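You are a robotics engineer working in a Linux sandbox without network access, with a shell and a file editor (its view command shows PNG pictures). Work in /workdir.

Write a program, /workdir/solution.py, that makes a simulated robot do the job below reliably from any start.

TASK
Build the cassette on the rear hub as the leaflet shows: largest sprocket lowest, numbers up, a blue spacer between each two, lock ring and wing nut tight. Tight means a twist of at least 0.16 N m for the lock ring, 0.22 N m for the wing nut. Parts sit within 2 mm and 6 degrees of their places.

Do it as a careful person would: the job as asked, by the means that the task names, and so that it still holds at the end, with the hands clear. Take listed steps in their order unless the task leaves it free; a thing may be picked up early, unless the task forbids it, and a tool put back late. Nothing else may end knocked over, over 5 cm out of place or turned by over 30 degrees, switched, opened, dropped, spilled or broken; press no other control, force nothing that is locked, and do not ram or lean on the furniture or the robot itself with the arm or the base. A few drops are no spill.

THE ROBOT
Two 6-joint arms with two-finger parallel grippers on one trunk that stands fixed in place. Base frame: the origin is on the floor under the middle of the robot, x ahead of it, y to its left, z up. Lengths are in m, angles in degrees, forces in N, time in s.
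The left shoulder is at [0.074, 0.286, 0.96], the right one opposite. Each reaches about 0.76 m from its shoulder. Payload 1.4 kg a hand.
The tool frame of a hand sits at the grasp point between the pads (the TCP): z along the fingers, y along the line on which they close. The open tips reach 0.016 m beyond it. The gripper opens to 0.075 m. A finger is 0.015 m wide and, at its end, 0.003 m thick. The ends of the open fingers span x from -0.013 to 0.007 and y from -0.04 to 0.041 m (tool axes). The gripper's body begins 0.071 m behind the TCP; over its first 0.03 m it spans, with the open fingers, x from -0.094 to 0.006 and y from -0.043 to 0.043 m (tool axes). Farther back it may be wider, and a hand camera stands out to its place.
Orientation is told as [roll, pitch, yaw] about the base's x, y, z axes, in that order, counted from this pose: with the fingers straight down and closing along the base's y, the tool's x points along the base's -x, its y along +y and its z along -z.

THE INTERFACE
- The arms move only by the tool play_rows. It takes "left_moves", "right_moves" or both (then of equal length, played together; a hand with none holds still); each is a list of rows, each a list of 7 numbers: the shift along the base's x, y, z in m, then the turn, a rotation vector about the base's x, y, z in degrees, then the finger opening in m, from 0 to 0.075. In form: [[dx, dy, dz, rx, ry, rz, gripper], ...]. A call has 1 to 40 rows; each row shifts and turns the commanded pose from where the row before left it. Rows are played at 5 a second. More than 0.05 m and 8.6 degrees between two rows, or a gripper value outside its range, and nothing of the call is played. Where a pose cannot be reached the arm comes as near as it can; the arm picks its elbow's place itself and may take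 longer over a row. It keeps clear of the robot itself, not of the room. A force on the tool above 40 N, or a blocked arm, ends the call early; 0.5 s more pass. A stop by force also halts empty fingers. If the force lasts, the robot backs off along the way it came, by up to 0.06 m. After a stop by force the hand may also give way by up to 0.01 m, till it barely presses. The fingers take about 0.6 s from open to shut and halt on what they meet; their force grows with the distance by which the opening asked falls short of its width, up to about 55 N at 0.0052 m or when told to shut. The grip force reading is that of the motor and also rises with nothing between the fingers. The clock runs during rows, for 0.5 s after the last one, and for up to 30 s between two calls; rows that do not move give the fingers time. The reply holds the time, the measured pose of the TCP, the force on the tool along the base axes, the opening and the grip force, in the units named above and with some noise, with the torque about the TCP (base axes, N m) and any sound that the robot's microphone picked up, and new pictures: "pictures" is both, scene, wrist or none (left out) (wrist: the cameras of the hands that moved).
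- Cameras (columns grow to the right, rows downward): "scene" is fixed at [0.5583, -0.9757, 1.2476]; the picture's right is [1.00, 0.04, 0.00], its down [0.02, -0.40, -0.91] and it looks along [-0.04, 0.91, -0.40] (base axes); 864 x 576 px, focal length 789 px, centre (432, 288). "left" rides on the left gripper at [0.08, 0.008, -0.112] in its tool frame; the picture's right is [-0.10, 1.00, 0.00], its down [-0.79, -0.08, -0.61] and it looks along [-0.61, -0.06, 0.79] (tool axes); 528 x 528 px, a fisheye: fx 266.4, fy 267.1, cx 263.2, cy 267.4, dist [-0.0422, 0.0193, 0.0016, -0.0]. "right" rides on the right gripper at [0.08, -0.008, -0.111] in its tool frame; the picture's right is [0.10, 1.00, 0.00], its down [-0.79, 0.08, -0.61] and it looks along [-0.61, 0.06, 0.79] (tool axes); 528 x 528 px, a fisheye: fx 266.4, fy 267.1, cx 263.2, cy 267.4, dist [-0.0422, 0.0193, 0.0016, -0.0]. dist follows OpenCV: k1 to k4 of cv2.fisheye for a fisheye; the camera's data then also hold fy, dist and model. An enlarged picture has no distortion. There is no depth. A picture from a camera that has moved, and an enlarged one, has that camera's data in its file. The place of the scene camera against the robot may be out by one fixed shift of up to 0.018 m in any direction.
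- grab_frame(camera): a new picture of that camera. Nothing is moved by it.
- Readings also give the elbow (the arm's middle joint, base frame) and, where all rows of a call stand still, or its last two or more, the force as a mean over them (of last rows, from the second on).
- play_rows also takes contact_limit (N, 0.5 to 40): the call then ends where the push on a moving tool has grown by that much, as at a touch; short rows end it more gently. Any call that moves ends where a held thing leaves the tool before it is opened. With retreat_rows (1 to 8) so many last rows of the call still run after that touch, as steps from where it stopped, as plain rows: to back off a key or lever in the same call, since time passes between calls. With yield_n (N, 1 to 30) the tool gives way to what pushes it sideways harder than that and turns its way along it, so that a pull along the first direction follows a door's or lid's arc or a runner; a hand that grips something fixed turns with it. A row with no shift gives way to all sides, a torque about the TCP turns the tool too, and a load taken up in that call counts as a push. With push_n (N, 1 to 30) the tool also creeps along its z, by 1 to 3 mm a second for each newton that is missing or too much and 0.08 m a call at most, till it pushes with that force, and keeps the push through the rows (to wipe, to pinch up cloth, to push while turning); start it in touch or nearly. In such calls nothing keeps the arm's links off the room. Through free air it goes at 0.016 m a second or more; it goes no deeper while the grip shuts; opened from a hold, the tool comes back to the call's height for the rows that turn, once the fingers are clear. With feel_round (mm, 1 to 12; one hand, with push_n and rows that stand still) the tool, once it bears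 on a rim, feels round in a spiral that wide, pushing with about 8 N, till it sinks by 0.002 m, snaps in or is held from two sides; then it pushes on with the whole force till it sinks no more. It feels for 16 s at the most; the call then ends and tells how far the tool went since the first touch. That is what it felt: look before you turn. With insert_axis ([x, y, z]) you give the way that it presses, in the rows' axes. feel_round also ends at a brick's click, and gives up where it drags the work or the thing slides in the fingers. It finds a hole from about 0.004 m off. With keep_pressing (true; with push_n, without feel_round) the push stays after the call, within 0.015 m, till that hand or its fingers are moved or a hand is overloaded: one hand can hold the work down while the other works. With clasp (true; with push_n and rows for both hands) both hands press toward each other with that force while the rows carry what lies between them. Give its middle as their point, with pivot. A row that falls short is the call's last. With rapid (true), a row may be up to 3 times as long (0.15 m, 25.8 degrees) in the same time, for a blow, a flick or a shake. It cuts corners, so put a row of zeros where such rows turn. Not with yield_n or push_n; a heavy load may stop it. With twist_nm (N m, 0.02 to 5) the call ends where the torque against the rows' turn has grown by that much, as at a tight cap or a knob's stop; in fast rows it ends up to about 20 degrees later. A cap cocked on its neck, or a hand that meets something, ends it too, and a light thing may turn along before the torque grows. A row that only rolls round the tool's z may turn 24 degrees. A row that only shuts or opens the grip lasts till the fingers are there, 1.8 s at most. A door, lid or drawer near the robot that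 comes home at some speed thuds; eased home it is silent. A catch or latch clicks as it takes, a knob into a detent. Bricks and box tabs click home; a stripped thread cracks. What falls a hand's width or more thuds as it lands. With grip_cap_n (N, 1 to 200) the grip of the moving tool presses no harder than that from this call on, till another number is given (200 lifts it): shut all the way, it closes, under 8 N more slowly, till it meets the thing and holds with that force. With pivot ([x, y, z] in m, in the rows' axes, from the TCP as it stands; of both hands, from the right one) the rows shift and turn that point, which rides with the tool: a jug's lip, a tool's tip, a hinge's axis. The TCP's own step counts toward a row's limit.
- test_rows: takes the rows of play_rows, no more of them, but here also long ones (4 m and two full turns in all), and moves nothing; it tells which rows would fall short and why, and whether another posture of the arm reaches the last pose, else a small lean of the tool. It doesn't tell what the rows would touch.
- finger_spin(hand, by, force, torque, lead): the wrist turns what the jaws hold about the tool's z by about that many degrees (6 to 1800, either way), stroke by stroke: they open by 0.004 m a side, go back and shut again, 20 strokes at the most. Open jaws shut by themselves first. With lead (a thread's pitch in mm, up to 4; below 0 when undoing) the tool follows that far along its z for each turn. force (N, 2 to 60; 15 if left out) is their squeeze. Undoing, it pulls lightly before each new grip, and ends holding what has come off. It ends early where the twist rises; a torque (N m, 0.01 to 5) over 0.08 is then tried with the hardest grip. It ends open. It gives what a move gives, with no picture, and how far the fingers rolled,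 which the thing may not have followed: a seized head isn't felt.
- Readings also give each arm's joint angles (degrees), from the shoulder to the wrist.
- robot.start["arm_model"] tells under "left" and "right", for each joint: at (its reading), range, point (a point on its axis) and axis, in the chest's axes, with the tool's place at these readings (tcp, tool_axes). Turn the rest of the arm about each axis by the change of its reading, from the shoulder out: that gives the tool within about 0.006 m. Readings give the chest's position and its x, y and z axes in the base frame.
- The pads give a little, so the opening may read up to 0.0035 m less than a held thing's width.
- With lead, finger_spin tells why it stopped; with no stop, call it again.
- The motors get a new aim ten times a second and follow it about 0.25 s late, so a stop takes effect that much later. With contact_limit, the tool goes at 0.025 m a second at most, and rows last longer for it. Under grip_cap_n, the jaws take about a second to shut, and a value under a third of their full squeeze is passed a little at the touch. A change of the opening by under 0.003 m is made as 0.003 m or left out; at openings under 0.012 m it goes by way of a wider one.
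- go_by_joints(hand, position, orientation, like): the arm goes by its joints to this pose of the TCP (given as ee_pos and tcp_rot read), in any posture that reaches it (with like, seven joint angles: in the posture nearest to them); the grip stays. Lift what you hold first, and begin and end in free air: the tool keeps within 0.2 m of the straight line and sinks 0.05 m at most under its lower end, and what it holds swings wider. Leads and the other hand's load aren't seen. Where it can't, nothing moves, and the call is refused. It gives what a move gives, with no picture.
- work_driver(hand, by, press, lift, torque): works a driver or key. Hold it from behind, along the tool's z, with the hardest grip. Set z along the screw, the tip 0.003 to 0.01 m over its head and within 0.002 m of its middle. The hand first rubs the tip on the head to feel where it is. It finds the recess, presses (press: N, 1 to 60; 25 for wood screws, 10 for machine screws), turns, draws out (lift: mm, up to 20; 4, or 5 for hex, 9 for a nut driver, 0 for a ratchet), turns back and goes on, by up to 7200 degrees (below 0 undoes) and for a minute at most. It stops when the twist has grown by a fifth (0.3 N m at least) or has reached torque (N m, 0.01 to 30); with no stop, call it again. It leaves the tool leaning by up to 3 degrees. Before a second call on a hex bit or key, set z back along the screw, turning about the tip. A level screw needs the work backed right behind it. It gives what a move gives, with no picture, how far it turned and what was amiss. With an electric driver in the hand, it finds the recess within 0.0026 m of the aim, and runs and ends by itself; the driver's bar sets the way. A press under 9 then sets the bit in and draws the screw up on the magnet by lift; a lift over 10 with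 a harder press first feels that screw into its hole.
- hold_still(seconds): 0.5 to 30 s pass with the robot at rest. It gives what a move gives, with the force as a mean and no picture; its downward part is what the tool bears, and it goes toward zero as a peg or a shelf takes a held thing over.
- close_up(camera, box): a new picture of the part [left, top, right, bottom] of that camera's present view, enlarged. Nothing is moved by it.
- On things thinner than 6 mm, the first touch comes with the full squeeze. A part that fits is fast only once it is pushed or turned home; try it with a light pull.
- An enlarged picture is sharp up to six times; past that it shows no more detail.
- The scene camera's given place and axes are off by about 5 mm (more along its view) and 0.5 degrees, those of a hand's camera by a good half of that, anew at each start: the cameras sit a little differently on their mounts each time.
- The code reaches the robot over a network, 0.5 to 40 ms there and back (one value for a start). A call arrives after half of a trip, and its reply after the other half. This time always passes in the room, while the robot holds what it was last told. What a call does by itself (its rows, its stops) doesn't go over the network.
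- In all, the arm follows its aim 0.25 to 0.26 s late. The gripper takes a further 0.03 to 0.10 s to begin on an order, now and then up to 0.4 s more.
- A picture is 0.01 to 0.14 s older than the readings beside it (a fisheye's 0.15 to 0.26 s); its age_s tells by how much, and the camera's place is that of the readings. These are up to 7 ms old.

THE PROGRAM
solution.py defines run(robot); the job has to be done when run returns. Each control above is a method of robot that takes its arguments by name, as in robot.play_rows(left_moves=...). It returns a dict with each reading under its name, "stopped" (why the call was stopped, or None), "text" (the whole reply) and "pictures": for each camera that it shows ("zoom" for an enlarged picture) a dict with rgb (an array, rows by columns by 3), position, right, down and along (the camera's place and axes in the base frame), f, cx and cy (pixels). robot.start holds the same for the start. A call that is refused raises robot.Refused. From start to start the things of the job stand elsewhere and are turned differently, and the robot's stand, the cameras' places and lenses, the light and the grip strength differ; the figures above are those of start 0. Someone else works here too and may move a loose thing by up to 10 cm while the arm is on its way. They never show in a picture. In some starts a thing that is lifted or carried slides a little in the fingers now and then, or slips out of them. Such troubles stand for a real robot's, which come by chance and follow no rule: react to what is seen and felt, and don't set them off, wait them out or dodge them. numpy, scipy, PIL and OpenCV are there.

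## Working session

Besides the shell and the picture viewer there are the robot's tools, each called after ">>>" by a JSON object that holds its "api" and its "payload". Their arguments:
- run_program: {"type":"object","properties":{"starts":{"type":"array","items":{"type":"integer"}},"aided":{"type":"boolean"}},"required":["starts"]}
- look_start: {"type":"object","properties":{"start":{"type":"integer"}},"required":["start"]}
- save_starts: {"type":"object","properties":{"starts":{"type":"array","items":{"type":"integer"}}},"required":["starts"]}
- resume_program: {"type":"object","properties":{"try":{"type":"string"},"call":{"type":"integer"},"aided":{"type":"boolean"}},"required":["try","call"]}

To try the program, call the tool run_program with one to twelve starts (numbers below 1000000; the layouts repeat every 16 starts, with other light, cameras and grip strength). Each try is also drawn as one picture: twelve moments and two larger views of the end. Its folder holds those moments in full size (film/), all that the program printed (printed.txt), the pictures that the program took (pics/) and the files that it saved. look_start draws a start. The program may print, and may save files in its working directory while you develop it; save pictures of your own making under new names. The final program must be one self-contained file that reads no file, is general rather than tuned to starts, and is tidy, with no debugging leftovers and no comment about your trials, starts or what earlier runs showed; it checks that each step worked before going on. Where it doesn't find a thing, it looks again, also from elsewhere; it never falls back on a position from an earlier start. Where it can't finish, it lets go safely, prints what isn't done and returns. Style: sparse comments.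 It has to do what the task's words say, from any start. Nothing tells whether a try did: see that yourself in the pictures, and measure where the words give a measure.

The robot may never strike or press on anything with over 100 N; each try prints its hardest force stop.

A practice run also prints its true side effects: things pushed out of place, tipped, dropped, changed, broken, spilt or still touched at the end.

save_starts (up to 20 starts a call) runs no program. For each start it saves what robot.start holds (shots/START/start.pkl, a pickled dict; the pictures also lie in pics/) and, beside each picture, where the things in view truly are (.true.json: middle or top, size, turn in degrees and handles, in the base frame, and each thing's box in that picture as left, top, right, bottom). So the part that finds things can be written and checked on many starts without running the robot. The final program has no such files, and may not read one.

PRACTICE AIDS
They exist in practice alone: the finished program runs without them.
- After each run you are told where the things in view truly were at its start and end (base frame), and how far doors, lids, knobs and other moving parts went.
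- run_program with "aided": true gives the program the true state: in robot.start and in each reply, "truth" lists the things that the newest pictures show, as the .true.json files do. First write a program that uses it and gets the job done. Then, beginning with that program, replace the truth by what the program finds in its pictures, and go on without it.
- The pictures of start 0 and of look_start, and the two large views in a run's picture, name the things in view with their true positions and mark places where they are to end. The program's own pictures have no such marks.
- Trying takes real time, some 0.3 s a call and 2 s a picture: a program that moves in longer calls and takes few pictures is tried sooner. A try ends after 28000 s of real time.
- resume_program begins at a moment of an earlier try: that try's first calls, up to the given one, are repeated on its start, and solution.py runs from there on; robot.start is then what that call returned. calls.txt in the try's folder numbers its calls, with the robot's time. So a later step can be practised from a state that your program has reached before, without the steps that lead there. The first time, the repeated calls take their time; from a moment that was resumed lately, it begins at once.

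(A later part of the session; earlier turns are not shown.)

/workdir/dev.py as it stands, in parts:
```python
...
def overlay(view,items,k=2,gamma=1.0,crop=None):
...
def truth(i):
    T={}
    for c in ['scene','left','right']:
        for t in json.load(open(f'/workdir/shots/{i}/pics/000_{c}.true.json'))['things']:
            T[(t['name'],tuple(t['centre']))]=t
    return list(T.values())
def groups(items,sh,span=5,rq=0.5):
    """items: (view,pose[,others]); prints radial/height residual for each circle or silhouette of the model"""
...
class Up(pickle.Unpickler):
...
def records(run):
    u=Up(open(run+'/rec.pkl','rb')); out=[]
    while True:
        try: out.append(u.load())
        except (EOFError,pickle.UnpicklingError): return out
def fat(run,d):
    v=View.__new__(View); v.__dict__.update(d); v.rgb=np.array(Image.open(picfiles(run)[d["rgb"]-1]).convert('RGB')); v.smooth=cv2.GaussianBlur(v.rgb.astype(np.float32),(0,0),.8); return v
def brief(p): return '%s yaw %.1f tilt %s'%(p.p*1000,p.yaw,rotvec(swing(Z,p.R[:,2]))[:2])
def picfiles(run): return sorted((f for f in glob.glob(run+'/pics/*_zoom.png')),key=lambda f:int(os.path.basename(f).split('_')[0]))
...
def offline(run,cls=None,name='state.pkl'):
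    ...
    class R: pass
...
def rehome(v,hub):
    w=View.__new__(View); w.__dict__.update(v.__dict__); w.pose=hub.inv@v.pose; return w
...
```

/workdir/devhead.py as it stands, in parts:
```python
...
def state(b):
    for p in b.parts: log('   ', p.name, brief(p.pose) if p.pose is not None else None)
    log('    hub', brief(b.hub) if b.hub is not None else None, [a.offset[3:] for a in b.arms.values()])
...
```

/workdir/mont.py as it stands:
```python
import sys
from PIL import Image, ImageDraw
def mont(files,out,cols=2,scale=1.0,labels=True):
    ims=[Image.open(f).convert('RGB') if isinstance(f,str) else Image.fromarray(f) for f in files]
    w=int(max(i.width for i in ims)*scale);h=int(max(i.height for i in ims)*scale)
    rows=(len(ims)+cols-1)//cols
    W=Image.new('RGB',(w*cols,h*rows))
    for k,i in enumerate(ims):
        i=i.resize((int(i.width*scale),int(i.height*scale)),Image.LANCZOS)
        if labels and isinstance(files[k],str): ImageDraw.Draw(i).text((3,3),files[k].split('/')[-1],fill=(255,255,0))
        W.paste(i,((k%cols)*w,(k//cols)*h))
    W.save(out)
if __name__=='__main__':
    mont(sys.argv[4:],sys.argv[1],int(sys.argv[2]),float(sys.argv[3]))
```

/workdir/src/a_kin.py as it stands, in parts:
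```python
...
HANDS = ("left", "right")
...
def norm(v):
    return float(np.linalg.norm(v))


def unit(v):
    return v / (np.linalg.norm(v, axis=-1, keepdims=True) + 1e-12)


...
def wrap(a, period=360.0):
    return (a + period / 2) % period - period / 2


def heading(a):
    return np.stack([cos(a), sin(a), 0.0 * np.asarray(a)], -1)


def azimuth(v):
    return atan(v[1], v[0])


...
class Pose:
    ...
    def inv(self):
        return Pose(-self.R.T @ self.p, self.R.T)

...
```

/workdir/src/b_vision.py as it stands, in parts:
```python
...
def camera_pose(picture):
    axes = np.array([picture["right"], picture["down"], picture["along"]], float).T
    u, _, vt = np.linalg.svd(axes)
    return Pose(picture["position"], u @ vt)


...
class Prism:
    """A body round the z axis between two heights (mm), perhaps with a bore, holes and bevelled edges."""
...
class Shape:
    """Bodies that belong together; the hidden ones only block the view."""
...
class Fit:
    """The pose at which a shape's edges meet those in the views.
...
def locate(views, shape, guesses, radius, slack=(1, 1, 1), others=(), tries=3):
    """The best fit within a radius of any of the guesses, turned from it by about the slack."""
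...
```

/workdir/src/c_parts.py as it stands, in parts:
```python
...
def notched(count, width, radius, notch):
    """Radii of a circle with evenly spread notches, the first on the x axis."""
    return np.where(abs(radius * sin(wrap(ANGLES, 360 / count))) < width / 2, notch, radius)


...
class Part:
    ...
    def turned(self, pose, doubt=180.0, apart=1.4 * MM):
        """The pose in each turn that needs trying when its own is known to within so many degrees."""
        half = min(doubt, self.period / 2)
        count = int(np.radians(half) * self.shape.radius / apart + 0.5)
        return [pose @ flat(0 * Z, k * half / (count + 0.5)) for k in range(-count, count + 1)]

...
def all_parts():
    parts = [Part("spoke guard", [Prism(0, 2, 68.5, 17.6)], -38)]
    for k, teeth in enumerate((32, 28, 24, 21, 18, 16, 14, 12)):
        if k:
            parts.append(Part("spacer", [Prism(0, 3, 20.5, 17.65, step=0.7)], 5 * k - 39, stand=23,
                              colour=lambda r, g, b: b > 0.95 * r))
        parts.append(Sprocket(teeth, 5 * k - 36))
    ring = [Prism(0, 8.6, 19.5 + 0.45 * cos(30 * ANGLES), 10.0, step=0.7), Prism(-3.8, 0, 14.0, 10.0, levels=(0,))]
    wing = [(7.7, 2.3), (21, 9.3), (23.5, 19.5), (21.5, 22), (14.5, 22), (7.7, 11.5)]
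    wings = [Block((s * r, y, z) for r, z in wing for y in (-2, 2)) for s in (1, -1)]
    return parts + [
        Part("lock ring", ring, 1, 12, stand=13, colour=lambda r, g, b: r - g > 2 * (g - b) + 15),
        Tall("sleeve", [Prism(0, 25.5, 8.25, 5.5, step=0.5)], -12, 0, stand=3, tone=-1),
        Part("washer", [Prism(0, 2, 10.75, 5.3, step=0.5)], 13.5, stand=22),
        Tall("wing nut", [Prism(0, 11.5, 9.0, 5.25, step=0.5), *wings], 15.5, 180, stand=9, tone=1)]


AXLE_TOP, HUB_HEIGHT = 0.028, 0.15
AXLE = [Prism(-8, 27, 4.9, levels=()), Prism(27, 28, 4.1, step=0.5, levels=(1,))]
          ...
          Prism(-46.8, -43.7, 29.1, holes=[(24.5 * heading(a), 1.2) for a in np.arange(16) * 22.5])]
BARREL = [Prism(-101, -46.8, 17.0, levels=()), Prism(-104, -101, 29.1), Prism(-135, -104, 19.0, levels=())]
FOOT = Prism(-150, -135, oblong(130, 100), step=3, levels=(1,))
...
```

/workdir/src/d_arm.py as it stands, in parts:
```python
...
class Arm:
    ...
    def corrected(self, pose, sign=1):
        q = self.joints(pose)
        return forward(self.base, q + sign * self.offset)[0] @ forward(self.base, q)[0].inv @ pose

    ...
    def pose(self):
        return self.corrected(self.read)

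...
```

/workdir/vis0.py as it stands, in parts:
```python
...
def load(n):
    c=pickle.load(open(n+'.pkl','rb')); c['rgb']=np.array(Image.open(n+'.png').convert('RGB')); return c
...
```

View /tmp/m.png

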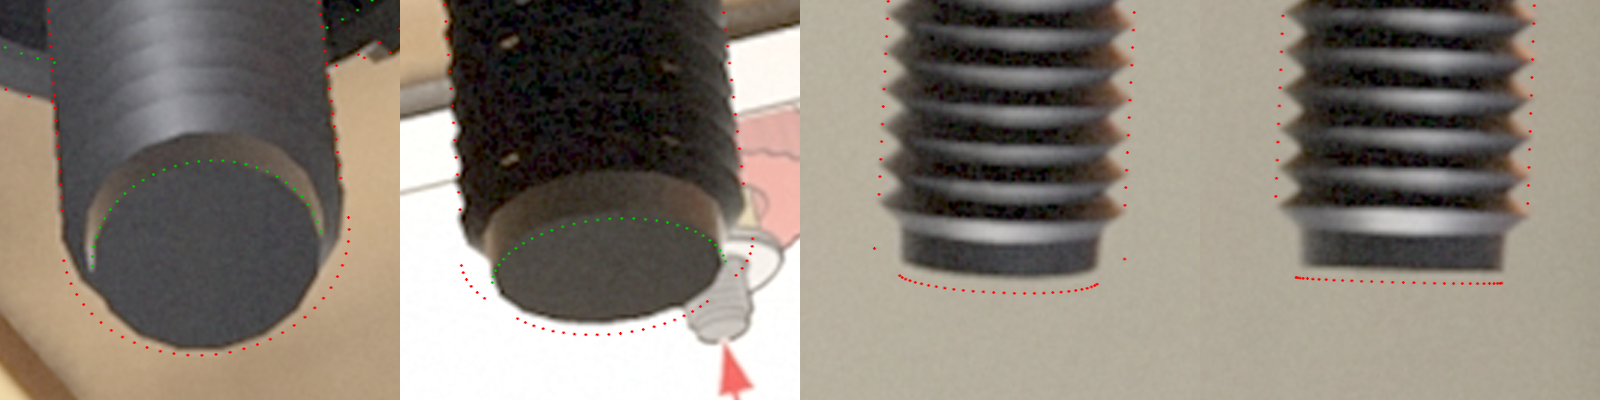

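```bash
cd /workdir && python3 - <<'E'
s=open('src/c_parts.py').read()
a=s.index('AXLE_TOP, HUB_HEIGHT'); b=s.index('BARREL =')
s=s[:a]+'''AXLE_TOP, HUB_HEIGHT = 0.0285, 0.15
AXLE = [Prism(-8, 26.2, 4.93, levels=()), Prism(26.2, 28.5, 4.05, step=0.4, levels=(1,))]
FREEHUB = [Prism(-38, -1.5, notched(9, 5.7, 17.4, 15.0), step=0.7), Prism(-38, -12, 16.0, levels=(0,)),
           Prism(-12, 0, 16.0, 13.6, levels=(1,), bevel=0.45)]
FLANGE = [Prism(-43.6, -38, 21.03),
          Prism(-46.9, -43.6, 29.05, holes=[(24.5 * heading(a), 1.25) for a in np.arange(16) * 22.5])]
'''+s[b:]
open('src/c_parts.py','w').write(s)
E
cat > /tmp/f.py <<'E'
from dev import *
run='runs/018_start7'; R=[r for r in records(run) if r['tag']=='locate']
S=Shape([*AXLE,*FREEHUB,*FLANGE],BARREL); ims=[]; A=[];B=[];H=[]
sp=Shape([Prism(0,3,20.5,17.6,step=.7,bevel=.45)])
for k in range(26,len(R)-2):
    if not R[k]['where'].startswith('sight'): continue
    e,u=R[k],R[k+2]; v=fat(run,e['views'][0]); w=fat(run,u['views'][0]); o=u['k']['others']
    h1=Fit([v],S,R[26]['pose'],[.005]*3+[2,2,2],[(e['shape'],e['pose'])]); h2=locate([w],S,[u['pose']],.008,(2,2,2),o,tries=5)
    if min(h1.score,h2.score)<.5: continue
    H.append((w,h2.pose,o))
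    v,w=rehome(v,h1.pose),rehome(w,h2.pose); g=h2.pose.inv@o[1][1]; oth=[(S,Pose()),(o[0][0],h2.pose.inv@o[0][1])]
    f=Fit([v,w],sp,g,[.005]*3+[2,2,.01],oth); f1=Fit([v],sp,f.pose,[.005]*3+[2,2,.01],oth); f2=Fit([w],sp,f.pose,[.005]*3+[2,2,.01],oth)
    print(k,'hub %.2f %.2f'%(h1.score,h2.score),'%.2f sw %.2f'%(f.score,f.swell),brief(f.pose),'| eye %.2f'%f1.score,f1.pose.p*1000,'own %.2f'%f2.score,f2.pose.p*1000)
    A.append((v,f.pose,oth)); B.append((w,f.pose,oth))
print('eye'); groups(A,sp,rq=.05); print('own'); groups(B,sp,8,rq=.05);print('hub'); groups(H,S,8,rq=.2)
v,p,o=B[-1]; ims=[overlay(v,[(sp,p,o),(S,Pose(),[(sp,p),o[1]])],2,.45)]
v,p,o=A[-1]; ims+=[overlay(v,[(sp,p,o),(S,Pose(),[(sp,p),o[1]])],4,.45,1056)]
mont(ims,'/tmp/m.png',2,.75)
E
python3 - < /tmp/f.py | sed 's/np.float64//'
```

```text
Traceback (most recent call last):
  File "<stdin>", line 8, in <module>
  File "solution_src", line 433, in __init__
  File "solution_src", line 349, in edges
  File "solution_src", line 339, in hides
  File "solution_src", line 249, in hides
AttributeError: 'Prism' object has no attribute 'bevel'. Did you mean: 'levels'?
```

View /tmp/m.png

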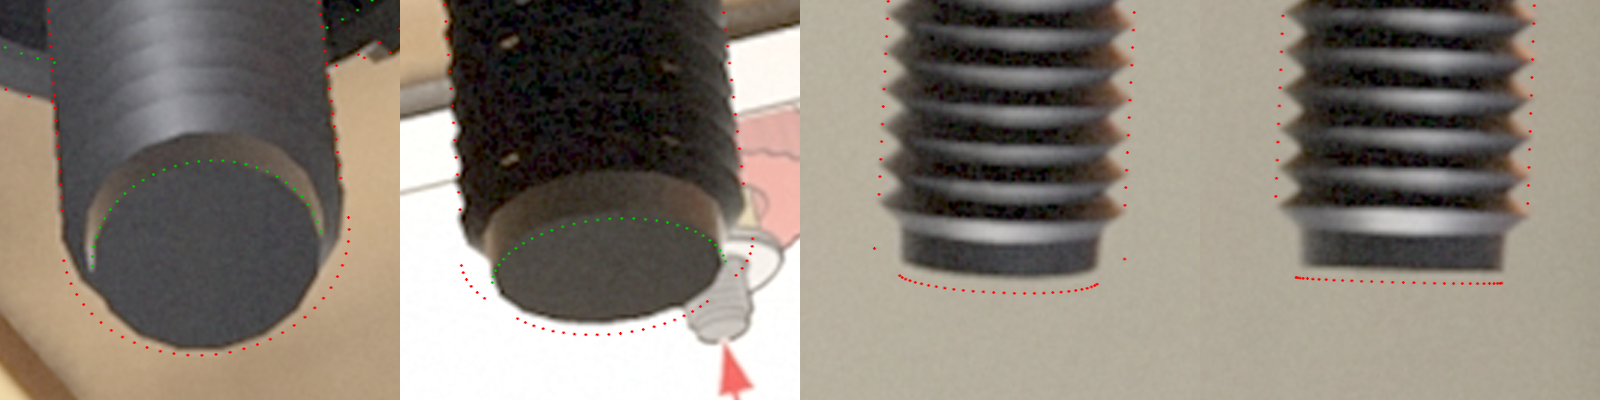

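```bash
cd /workdir && echo "Prism.bevel=0.0" >> dev.py && python3 - < /tmp/f.py | sed 's/np.float64//'
```

```text
27 hub 0.68 0.78 0.53 sw 0.51 [-0.17 -0.57 43.25] yaw -99.2 tilt [ 0.17 -0.45] | eye 0.88 [ 2.05 -2.56 44.29] own 0.75 [-0.59 -0.2  44.41]
30 hub 0.76 0.56 0.44 sw 0.63 [-1.63  1.12  0.63] yaw -99.8 tilt [-0.79 -0.85] | eye 0.59 [-4.45  3.1  -1.02] own 0.66 [-1.96  1.54  1.48]
33 hub 0.75 0.56 0.46 sw 0.69 [-2.14  1.39  4.34] yaw -99.8 tilt [-1.11 -0.8 ] | eye 0.74 [ 0.98 -0.97  6.17] own 0.70 [-2.46  1.72  5.09]
39 hub 0.77 0.52 0.40 sw 1.30 [-3.75  2.5   1.6 ] yaw -99.8 tilt [ 0.27 -0.17] | eye 0.43 [-0.34 -0.28  4.25] own 0.57 [-4.23  3.11  2.9 ]
42 hub 0.78 0.52 0.37 sw 0.97 [-3.85  2.55  1.39] yaw -99.9 tilt [-0.63 -0.9 ] | eye 0.41 [-1.12  0.32  3.49] own 0.59 [-4.3   3.19  2.69]
45 hub 0.79 0.52 0.44 sw 1.36 [-2.72  2.84  3.16] yaw -99.6 tilt [0.44 0.11] | eye 0.42 [0.7  0.19 5.49] own 0.57 [-3.04  3.18  3.99]
48 hub 0.77 0.52 0.49 sw 1.48 [-2.85  2.47  3.88] yaw -99.9 tilt [0.44 0.65] | eye 0.44 [ 0.56 -0.31  6.14] own 0.56 [-3.03  2.68  4.39]
51 hub 0.79 0.55 0.42 sw 1.06 [-2.48  3.23  2.06] yaw -99.9 tilt [0.54 0.26] | eye 0.45 [0.38 0.99 3.88] own 0.59 [-2.79  3.67  3.03]
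54 hub 0.79 0.56 0.50 sw 1.39 [-3.32  2.7   3.84] yaw -100.1 tilt [0.52 0.46] | eye 0.45 [-0.1   0.05  6.04] own 0.59 [-3.61  2.98  4.62]
57 hub 0.78 0.53 0.42 sw 1.28 [-2.96  3.29  2.04] yaw -100.2 tilt [ 0.87 -0.07] | eye 0.46 [0.21 0.8  4.19] own 0.61 [-3.29  3.73  3.01]
eye
((0.0), 18.05) n 370 seen 0.78 dr -0.31 dz 0.06
((0.0), 20.05) n 494 seen 0.61 dr 0.61 dz 0.03
((3.0), 18.05) n 1055 seen 0.26 dr 0.17 dz -0.73
((3.0), 20.05) n 1183 seen 0.21 dr 0.02 dz 0.13
(999, 17.6) n 590 seen 0.47 dr 0.15 dz -0.40
(999, 20.5) n 536 seen 0.30 dr 0.28 dz -0.28
own
((3.0), 18.05) n 764 seen 0.16 dr -0.34 dz 0.37
((3.0), 20.05) n 754 seen 0.77 dr 0.23 dz 0.26
(999, 17.6) n 1422 seen 0.54 dr -0.12 dz -0.05
(999, 20.5) n 1502 seen 0.68 dr 0.14 dz 0.08
hub
((-46.9), 29.0) n 129 seen 0.82 dr -0.10 dz 0.97
((-43.6), 21.0) n 308 seen 0.88 dr -0.00 dz 0.07
((-43.6), 23.200000000000003) n 42 seen 0.98 dr 0.06 dz -0.04
((-43.6), 23.400000000000002) n 42 seen 0.93 dr 0.06 dz -0.05
((-43.6), 25.6) n 51 seen 0.92 dr 0.01 dz -0.09
((-43.6), 29.0) n 685 seen 0.92 dr -0.00 dz -0.21
((-38.0), 16.0) n 161 seen 0.75 dr 0.01 dz 0.05
((-38.0), 17.400000000000002) n 310 seen 0.81 dr -0.10 dz 0.02
((-38.0), 21.0) n 597 seen 0.71 dr -0.03 dz -0.00
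((-1.5), 16.400000000000002) n 58 seen 0.72 dr -0.20 dz 0.34
((-1.5), 16.6) n 42 seen 0.40 dr -0.00 dz 0.25
((-1.5), 17.400000000000002) n 491 seen 0.40 dr -0.12 dz 0.19
((0.0), 14.0) n 500 seen 0.07 dr 0.05 dz -0.01
((0.0), 15.600000000000001) n 431 seen 0.62 dr -0.02 dz 0.56
((28.5), 4.0) n 376 seen 0.22 dr 0.01 dz 0.10
(999, 5.0) n 728 seen 0.07 dr 0.08 dz -0.00
(999, 13.600000000000001) n 543 seen 0.89 dr 0.50 dz 0.99
(999, 16.0) n 390 seen 0.40 dr -0.00 dz 0.15
(999, 17.400000000000002) n 567 seen 0.87 dr 0.01 dz -0.00
(999, 21.0) n 120 seen 0.57 dr -0.06 dz -0.00
```

View /tmp/m.png

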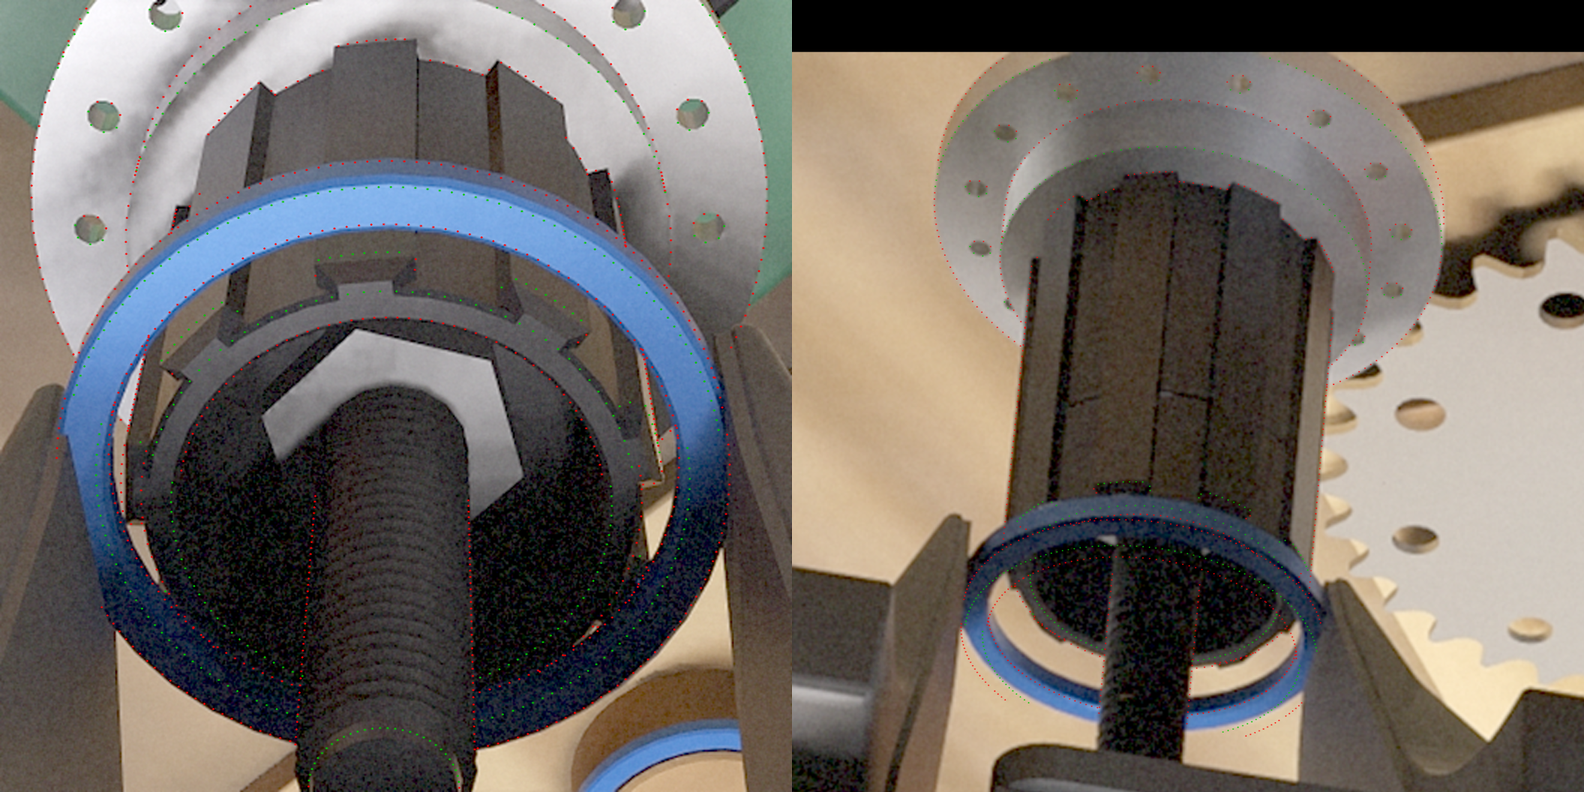

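```bash
cd /workdir && cat > /tmp/f.py <<'E'
from dev import *
run='runs/018_start7'; R=[r for r in records(run) if r['tag']=='locate']
S=Shape([*AXLE,*FREEHUB,*FLANGE],BARREL); ims=[]; A=[];B=[];H=[]
sp=Shape([Prism(0,3,20.5,17.6,step=.7,bevel=.3)])
for k in range(26,len(R)-2):
    if not R[k]['where'].startswith('sight'): continue
    e,u=R[k],R[k+2]; v=fat(run,e['views'][0]); w=fat(run,u['views'][0]); o=u['k']['others']
    h1=Fit([v],S,R[26]['pose'],[.005]*3+[2,2,2],[(e['shape'],e['pose'])]); h0=locate([w],S,[u['pose']],.008,(2,2,2),o,tries=5)
    if min(h1.score,h0.score)<.5: continue
    fs=[Fit([w],S,h0.pose,[.005]*3+[2,2,2],o,spans=(16,10,6,4,3,2),start=h0.pose.turned(w.pose.R[:,0]*t,h0.pose@(-.04*Z))) for t in (-1.5,-.75,0,.75,1.5)]
    h2=max(fs,key=lambda f:f.score); print('   ',['%.2f'%f.score for f in fs],brief(h0.pose.inv@h2.pose))
    H.append((w,h2.pose,o))
    v,w=rehome(v,h1.pose),rehome(w,h2.pose); g=h2.pose.inv@o[1][1]; oth=[(S,Pose()),(o[0][0],h2.pose.inv@o[0][1])]
    f1=Fit([v],sp,R[26]['pose'].inv@e['pose'],[.005]*3+[2,2,.01],oth); f2=Fit([w],sp,g,[.005]*3+[2,2,.01],oth)
    rays=[unit(x.pose.p-y.pose.p) for x,y in((f1,v),(f2,w))]; I=[np.eye(3)-np.outer(r,r) for r in rays]; p=np.linalg.solve(I[0]+I[1],I[0]@f1.pose.p+I[1]@f2.pose.p)
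    f=Fit([v,w],sp,Pose(p,f2.pose.R),[.005]*3+[2,2,.01],oth,spans=(4,3,2))
    print(k,'tri',p*1000,'%.2f sw %.2f'%(f.score,f.swell),brief(f.pose),'| eye %.2f'%f1.score,f1.pose.p*1000,'own %.2f'%f2.score,f2.pose.p*1000)
    A.append((v,f.pose,oth)); B.append((w,f.pose,oth))
print(rays);print('eye'); groups(A,sp,rq=.05); print('own'); groups(B,sp,8,rq=.05)
v,p,o=B[-1]; ims=[overlay(v,[(sp,p,o),(S,Pose(),[(sp,p),o[1]])],2,.45)]
v,p,o=A[-1]; ims+=[overlay(v,[(sp,p,o)],4,.45,1056)]
mont(ims,'/tmp/m.png',2,.75)
E
python3 - < /tmp/f.py | sed 's/np.float64//'
```

```text
    ['0.78', '0.78', '0.78', '0.78', '0.78'] [ 0.  0. -0.] yaw -0.0 tilt [-0.    0.01]
27 tri [-0.06 -0.89 42.99] 0.64 sw 0.02 [ 0.05 -0.93 43.07] yaw -99.1 tilt [1.46 0.17] | eye 0.90 [ 2.02 -2.55 44.28] own 0.84 [-0.61 -0.23 44.38]
    ['0.55', '0.55', '0.54', '0.55', '0.55'] [0.   0.01 0.01] yaw 0.0 tilt [-0.01  0.01]
30 tri [-1.45  0.96  0.21] 0.44 sw -0.02 [-1.44  0.95  0.38] yaw -99.8 tilt [0.18 0.45] | eye 0.77 [ 1.46 -1.15  2.44] own 0.68 [-2.12  1.7   1.83]
    ['0.57', '0.57', '0.57', '0.56', '0.56'] [ 0.02 -0.01  0.01] yaw -0.0 tilt [0.02 0.03]
33 tri [-2.01  1.19  3.95] 0.50 sw 0.32 [-2.11  1.34  4.27] yaw -99.8 tilt [-0.78 -0.43] | eye 0.76 [ 0.94 -0.94  6.15] own 0.75 [-2.5   1.71  5.09]
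    ['0.53', '0.53', '0.53', '0.53', '0.53'] [ 0.   -0.   -0.01] yaw -0.0 tilt [-0.  0.]
39 tri [-3.07  1.85  0.08] 0.45 sw 0.00 [-3.15  1.9   0.08] yaw -99.8 tilt [0.56 0.79] | eye 0.78 [-0.17 -0.25  2.28] own 0.65 [-4.14  3.02  2.66]
    ['0.52', '0.52', '0.52', '0.52', '0.52'] [ 0.01  0.01 -0.  ] yaw -0.0 tilt [-0.01  0.01]
42 tri [-3.12  1.93 -0.2 ] 0.48 sw 0.01 [-3.19  1.96 -0.17] yaw -99.8 tilt [-0.28 -0.25] | eye 0.77 [-0.6   0.09  1.73] own 0.62 [-4.07  2.95  2.08]
    ['0.53', '0.53', '0.53', '0.53', '0.57'] [ 0.09 -0.12  0.09] yaw 0.0 tilt [0.2  0.16]
45 tri [-2.06  2.22  1.27] 0.48 sw 0.05 [-2.15  2.28  1.28] yaw -99.6 tilt [0.63 0.45] | eye 0.78 [0.79 0.15 3.42] own 0.69 [-2.98  3.17  3.51]
    ['0.52', '0.53', '0.53', '0.53', '0.54'] [ 0.11 -0.08 -0.04] yaw -0.0 tilt [0.11 0.15]
48 tri [-2.19  1.71  1.94] 0.42 sw -0.04 [-2.2   1.72  2.19] yaw -99.9 tilt [0.15 0.14] | eye 0.74 [ 0.61 -0.3   4.04] own 0.73 [-2.9   2.47  3.72]
    ['0.53', '0.56', '0.57', '0.56', '0.59'] [ 0.17 -0.12 -0.01] yaw 0.0 tilt [0.17 0.25]
51 tri [-1.8   2.59  0.08] 0.47 sw 0.01 [-1.88  2.65  0.09] yaw -100.0 tilt [0.99 0.5 ] | eye 0.78 [1.03 0.57 2.22] own 0.69 [-2.9   3.71  2.77]
    ['0.56', '0.56', '0.56', '0.56', '0.59'] [ 0.18 -0.14 -0.08] yaw -0.0 tilt [0.18 0.24]
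54 tri [-2.73  1.96  1.89] 0.45 sw 0.01 [-2.8   2.    1.92] yaw -100.1 tilt [0.5  0.73] | eye 0.76 [ 0.24 -0.21  4.14] own 0.71 [-3.67  2.99  4.25]
    ['0.53', '0.55', '0.55', '0.55', '0.55'] [ 0.01  0.01 -0.03] yaw -0.0 tilt [-0.02  0.01]
57 tri [-2.18  2.55  0.2 ] 0.47 sw 0.05 [-2.26  2.61  0.21] yaw -100.2 tilt [1.02 0.48] | eye 0.77 [0.53 0.59 2.26] own 0.70 [-3.26  3.69  2.91]
[array([-0.69,  0.5 , -0.52]), array([ 0.34, -0.37, -0.87])]
eye
((0.0), 17.900000000000002) n 362 seen 0.98 dr 0.09 dz -0.09
((0.0), 20.200000000000003) n 478 seen 0.73 dr 0.64 dz 0.37
((3.0), 17.900000000000002) n 1111 seen 0.52 dr -0.50 dz -0.41
((3.0), 20.200000000000003) n 1274 seen 0.56 dr 0.53 dz -0.36
(999, 17.6) n 610 seen 0.76 dr 0.13 dz -0.12
(999, 20.5) n 576 seen 0.71 dr 0.27 dz -0.13
own
((3.0), 17.900000000000002) n 760 seen 0.21 dr 0.13 dz -0.08
((3.0), 20.200000000000003) n 759 seen 0.84 dr 0.33 dz 0.09
(999, 17.6) n 1422 seen 0.54 dr 0.02 dz -0.02
(999, 20.5) n 1514 seen 0.30 dr 0.10 dz 0.69
```

```bash
cd /workdir && cat > /tmp/f.py <<'E'
from dev import *
run='runs/018_start7'; R=[r for r in records(run) if r['tag']=='locate']
S=Shape([*AXLE,*FREEHUB,*FLANGE],BARREL); D=[]
for k in range(26,len(R)-2):
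    if not R[k]['where'].startswith('sight'): continue
    e,u=R[k],R[k+2]; v=fat(run,e['views'][0]); w=fat(run,u['views'][0]); o=u['k']['others']
    h1=Fit([v],S,R[26]['pose'],[.005]*3+[2,2,2],[(e['shape'],e['pose'])]); h2=locate([w],S,[u['pose']],.008,(2,2,2),o,tries=5)
    if min(h1.score,h2.score)<.5: continue
    D.append((rehome(v,h1.pose),rehome(w,h2.pose),R[26]['pose'].inv@e['pose'],h2.pose.inv@o[1][1],[(S,Pose()),(o[0][0],h2.pose.inv@o[0][1])]))
for ro,ri,bv in ((20.8,17.75,.3),(20.9,17.8,.4),(21,17.8,.5),(21,17.6,.5),(21,18,.3)):
    sp=Shape([Prism(0,3,ro,ri,step=.7,bevel=bv)]); M=[];A=[];B=[]
    for v,w,g1,g2,oth in D:
        f1=locate([v],sp,[g1],.006,[2,2,.01],oth); f2=locate([w],sp,[g2],.004,[2,2,.01],oth)
        rays=[unit(x.pose.p-y.pose.p) for x,y in((f1,v),(f2,w))]; I=[np.eye(3)-np.outer(r,r) for r in rays]; p=np.linalg.solve(I[0]+I[1],I[0]@f1.pose.p+I[1]@f2.pose.p)
        M.append([f1.score,f1.swell,(f1.pose.p-p)@rays[0]*1000,f2.score,f2.swell,(f2.pose.p-p)@rays[1]*1000,p[2]*1000])
        A.append((v,Pose(p,f1.pose.R),oth)); B.append((w,Pose(p,f2.pose.R),oth))
    print(ro,ri,bv,np.median(M,0),np.std(M,0))
    if ro==20.9: groups(A,sp,rq=.05); groups(B,sp,8,rq=.05)
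E
python3 - < /tmp/f.py | sed 's/np.float64//'
```

```text
20.8 17.75 0.3 [ 0.78 -0.02 -0.37  0.72  0.63  0.    0.81] [ 0.04  0.02  0.29  0.06  0.28  0.43 12.63]
20.9 17.8 0.4 [0.78 0.2  0.71 0.75 0.84 0.49 0.82] [ 0.04  0.02  0.26  0.07  0.29  0.41 12.63]
((0.0), 18.2) n 372 seen 0.98 dr -0.11 dz 0.03
((0.0), 20.5) n 493 seen 0.91 dr 0.39 dz 0.28
((3.0), 18.2) n 1131 seen 0.61 dr -0.64 dz -0.36
((3.0), 20.5) n 1272 seen 0.65 dr 0.49 dz -0.34
(999, 17.8) n 614 seen 0.80 dr -0.10 dz -0.04
(999, 20.900000000000002) n 447 seen 0.75 dr 0.01 dz -0.05
((3.0), 18.2) n 771 seen 0.22 dr -0.15 dz -0.04
((3.0), 20.5) n 769 seen 0.93 dr 0.06 dz 0.30
(999, 17.8) n 1441 seen 0.62 dr -0.13 dz -0.11
(999, 20.900000000000002) n 1410 seen 0.82 dr 0.02 dz 0.05
21 17.8 0.5 [0.77 0.3  1.24 0.75 0.82 0.89 0.81] [ 0.05  0.01  0.34  0.06  0.31  0.39 12.63]
21 17.6 0.5 [ 0.78 -0.04 -0.6   0.76 -0.04  0.03  0.83] [ 0.05  0.01  0.3   0.06  0.08  0.1  12.63]
21 18 0.3 [0.77 0.16 3.59 0.68 0.41 0.23 0.82] [ 0.05  0.02  0.4   0.04  0.26  0.81 12.72]
```

```bash
cd /workdir && sed -i 's/Prism(0, 3, 20.5, 17.65, step=0.7)/Prism(0, 3, 21.0, 17.6, step=0.7, bevel=0.5)/' src/c_parts.py && S=500 python3 show.py runs/018_start0 -1 | cut -c1-120; grep -n "spacer" runs/018_start0/log.txt | head -3; cat > /tmp/f.py <<'E'
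from dev import *
r=[r for r in records('runs/018_start0') if r['tag']=='locate'][-1]; print(brief(r['guess'][0]),r['a'][:2])
E
python3 - < /tmp/f.py
```

```text
32 p67 look_at_part<pick r20 0.33 [ 427.22 -176.47  785.67] yaw 0.0 tilt [-1.46 -1.04]
1:[p66 57.7s] ===== spacer left lean 40 yaw 110
11:<run_path>.Failed: the spacer is not where it was
[ 404.49 -170.45  771.75] yaw 0.0 tilt [0.84 0.58] (0.02, (2, 2, 0.01))
```

View /tmp/m.png

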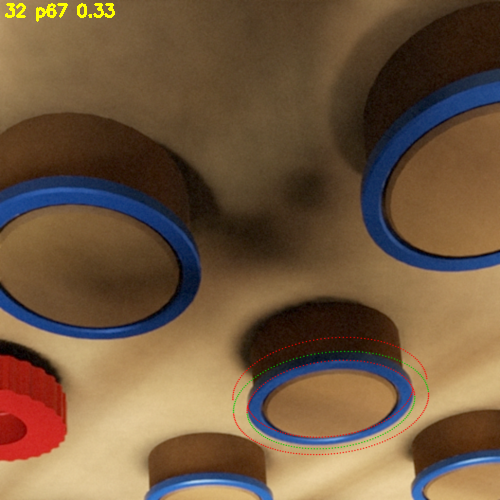

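```bash
cd /workdir && cat > /tmp/f.py <<'E'
from dev import *
for s in (0,1,2,3,4,6,7,8,9,12,13,15):
    b=offline(f'runs/017_start{s}'); T=truth(s); C=np.array([t['centre'] for t in T]); o=[]
    for k in (0,1,3,5,7,9,11,13,2,6,10,14):
        p=b.parts[k].pose@b.parts[k].middle; j=np.linalg.norm(C-p,axis=1).argmin(); o.append('%d,%d,%d'%tuple(np.rint((p-C[j])*1000)))
    h=[t for t in T if 'hub' in t['name']][0]
    print(s,' '.join('%-10s'%x for x in o),'hub',np.rint((b.hub.p-[*h['centre'][:2],.89])*1000),b.arms['left'].offset[3:].round(1),b.arms['right'].offset[3:].round(1))
E
python3 - < /tmp/f.py
```

```text
0 -5,-2,-1   -8,-3,2    -7,-2,3    -7,-2,3    -2,-4,8    -8,-2,5    -6,-3,4    -1,0,6     17,12,9    -3,5,7     -7,2,7     -7,4,7     hub [-10.  -2.   1.] [2.9 0.2 1.7] [2.5 0.8 0.3]
1 -5,-2,2    -5,-3,4    -7,-6,4    -7,-10,2   -11,-14,10 -14,-16,9  -14,-11,12 -4,-4,12   4,16,11    -8,2,11    -3,4,5     -10,-9,11  hub [-13.  -2.   1.] [ 3.6  0.7 -1.4] [ 5.5 -2.2 -0.5]
2 19,-9,-5   12,-11,-2  14,-11,-1  11,-9,-2   7,-9,0     -4,3,5     -4,2,5     8,-7,0     4,-8,2     4,17,10    6,17,11    -4,3,7     hub [11. -7. -4.] [-2.3 -1.9 -0.5] [1.8 0.7 0.2]
3 0,-2,-2    -1,-4,2    -4,0,1     -2,1,2     12,-9,0    11,-7,-1   10,-7,0    13,-7,0    7,-5,1     4,-6,1     6,-6,-1    9,-5,2     hub [-5. -4. -1.] [ 1.7 -1.2  1.7] [-2.1 -1.1 -0.5]
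4 5,0,-3     8,-2,0     2,1,1      8,2,1      -2,-1,1    7,1,1      2,1,1      -3,5,3     4,6,4      0,4,5      0,9,4      4,10,5     hub [ 2. -0. -2.] [-0.2 -0.2  3.1] [-0.   0.2  0.9]
6 2,-3,-2    -7,-4,1    0,-4,2     -6,-2,3    -11,14,3   7,17,3     -1,16,3    -10,6,2    -7,13,4    -1,5,8     0,11,5     4,6,7      hub [-5. -3. -1.] [ 1.6  0.2 -1. ] [0.6 0.9 0.5]
7 5,-7,-3    -3,-8,0    4,-4,1     -1,-2,0    5,-6,2     2,-6,1     3,-6,1     4,-4,3     1,-1,4     2,-3,7     0,-3,5     3,-2,5     hub [-1. -8. -1.] [ 0.5 -1.9 -1.2] [ 0.2 -1.2 -0.3]
8 7,-2,-2    12,-4,1    4,-1,0     12,1,0     3,-1,3     2,-1,1     1,0,2      2,-1,7     2,0,12     0,1,8      2,1,9      -1,0,10    hub [ 5. -2. -3.] [-0.8 -1.2  2.7] [0.4 0.5 0.1]
9 -4,2,1     -8,1,2     -10,3,2    -4,3,3     -3,5,3     -3,6,2     0,6,4      -2,3,3     2,10,7     2,13,8     -2,5,6     -7,6,4     hub [-9.  3. -1.] [2.9 0.6 1.8] [0.7 1.4 0.6]
12 3,-5,0     1,-7,2     -1,-8,1    0,-12,1    -2,-13,4   -4,-10,2   -7,-12,3   -1,-8,3    -6,0,8     -8,-3,8    -5,-4,7    -3,-6,6    hub [-10.  -2.  -2.] [ 2.3 -0.5 -1.5] [ 1.2 -1.2 -0.8]
13 17,-3,-6   17,-4,-3   12,-5,-2   17,1,-1    -1,-5,8    -5,-3,5    -8,-5,7    0,1,6      17,8,10    18,6,11    -6,1,9     -3,0,9     hub [14. -1. -4.] [-2.9  0.3 -0. ] [1.7 0.9 0.4]
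15 7,5,-2     5,2,0      2,2,0      5,3,1      5,3,1      -3,-14,1   3,-15,2    6,3,1      2,2,3      4,-11,4    6,-6,5     5,-10,6    hub [ 5.  4. -3.] [-0.2  1.4  1.4] [ 0.6 -3.1 -1.2]
```

```bash
cd /workdir && cat > /tmp/f.py <<'E'
from dev import *
D=[]
for s in (0,1,2,3,4,6,7,8,9,12,13,15):
    run=f'runs/017_start{s}'; b=offline(run); T=truth(s); C=np.array([t['centre'] for t in T]); F=picfiles(run); st=pickle.load(open(run+'/state.pkl','rb'))
    for r in records(run):
        if r['tag']!='locate' or r['score']<.55 or 'scan' not in r['where'] and 'find' not in r['where']: continue
        if r['k'].get('tries') or not (.0204<r['shape'].radius): continue
        d=r['views'][0]; c=json.load(open(F[d['rgb']-1][:-3]+'json')); raw=camera_pose(c); 
        name=min(HANDS,key=lambda n:abs(wrap(azimuth(raw.R[:,2])-azimuth(raw.p-b.arms[n].base)))); a=b.arms[name]
        p=r['pose'].p; j=np.linalg.norm(C-p,axis=1).argmin()
        if norm(C[j]-p)>.03 or 'hub' in T[j]['name']: continue
        read=raw@Pose(*st['arms'][name]['given']).inv; D.append((s,name,a,read,a.mount@d['pose'].inv@r['pose'],np.array([*C[j][:2],T[j]['foot_top_z'][0]])))
pickle.dump([(s,n,a.base,a.offset,(r.p,r.R),(h.p,h.R),t) for s,n,a,r,h,t in D],open('/tmp/D.pkl','wb'))
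for name in HANDS:
  for mode in ('raw','joint','tcp','cam','half'):
    E=[]
    for s,n,a,read,h,t in D:
        if n!=name: continue
        c=a.corrected(read)
        if mode=='raw': c=read
        if mode=='tcp': c=Pose(read.p,c.R)
        if mode=='half': c=Pose((read.p+c.p)/2,c.R)
        if mode=='cam': c=Pose(read@a.mount.p-c.R@a.mount.p,c.R)
        E.append(c@h.p-t)
    E=np.array(E)*1000; print(name,mode,len(E),E.mean(0),E.std(0),np.linalg.norm(E,axis=1).max().round())
E
python3 - < /tmp/f.py
```

```text
left raw 54 [ 0.4  -0.69  0.78] [9.14 8.14 5.83] 29.0
left joint 54 [-3.38 -2.79 -0.09] [8.87 4.28 2.46] 18.0
left tcp 54 [-1.49 -2.11  0.04] [2.49 3.62 2.78] 14.0
left cam 54 [-1.91 -3.5  -0.92] [4.24 3.37 2.95] 12.0
left half 54 [-2.43 -2.45 -0.03] [5.03 3.3  2.59] 14.0
right raw 125 [3.61 4.64 6.78] [9.36 9.13 6.01] 45.0
right joint 125 [-3.48  0.37  4.93] [6.79 7.51 2.44] 30.0
right tcp 125 [0.19 2.36 5.57] [3.95 6.47 3.53] 27.0
right cam 125 [-0.86  1.53  3.55] [3.87 6.51 1.49] 27.0
right half 125 [-1.64  1.36  5.25] [4.32 6.57 2.94] 28.0
```

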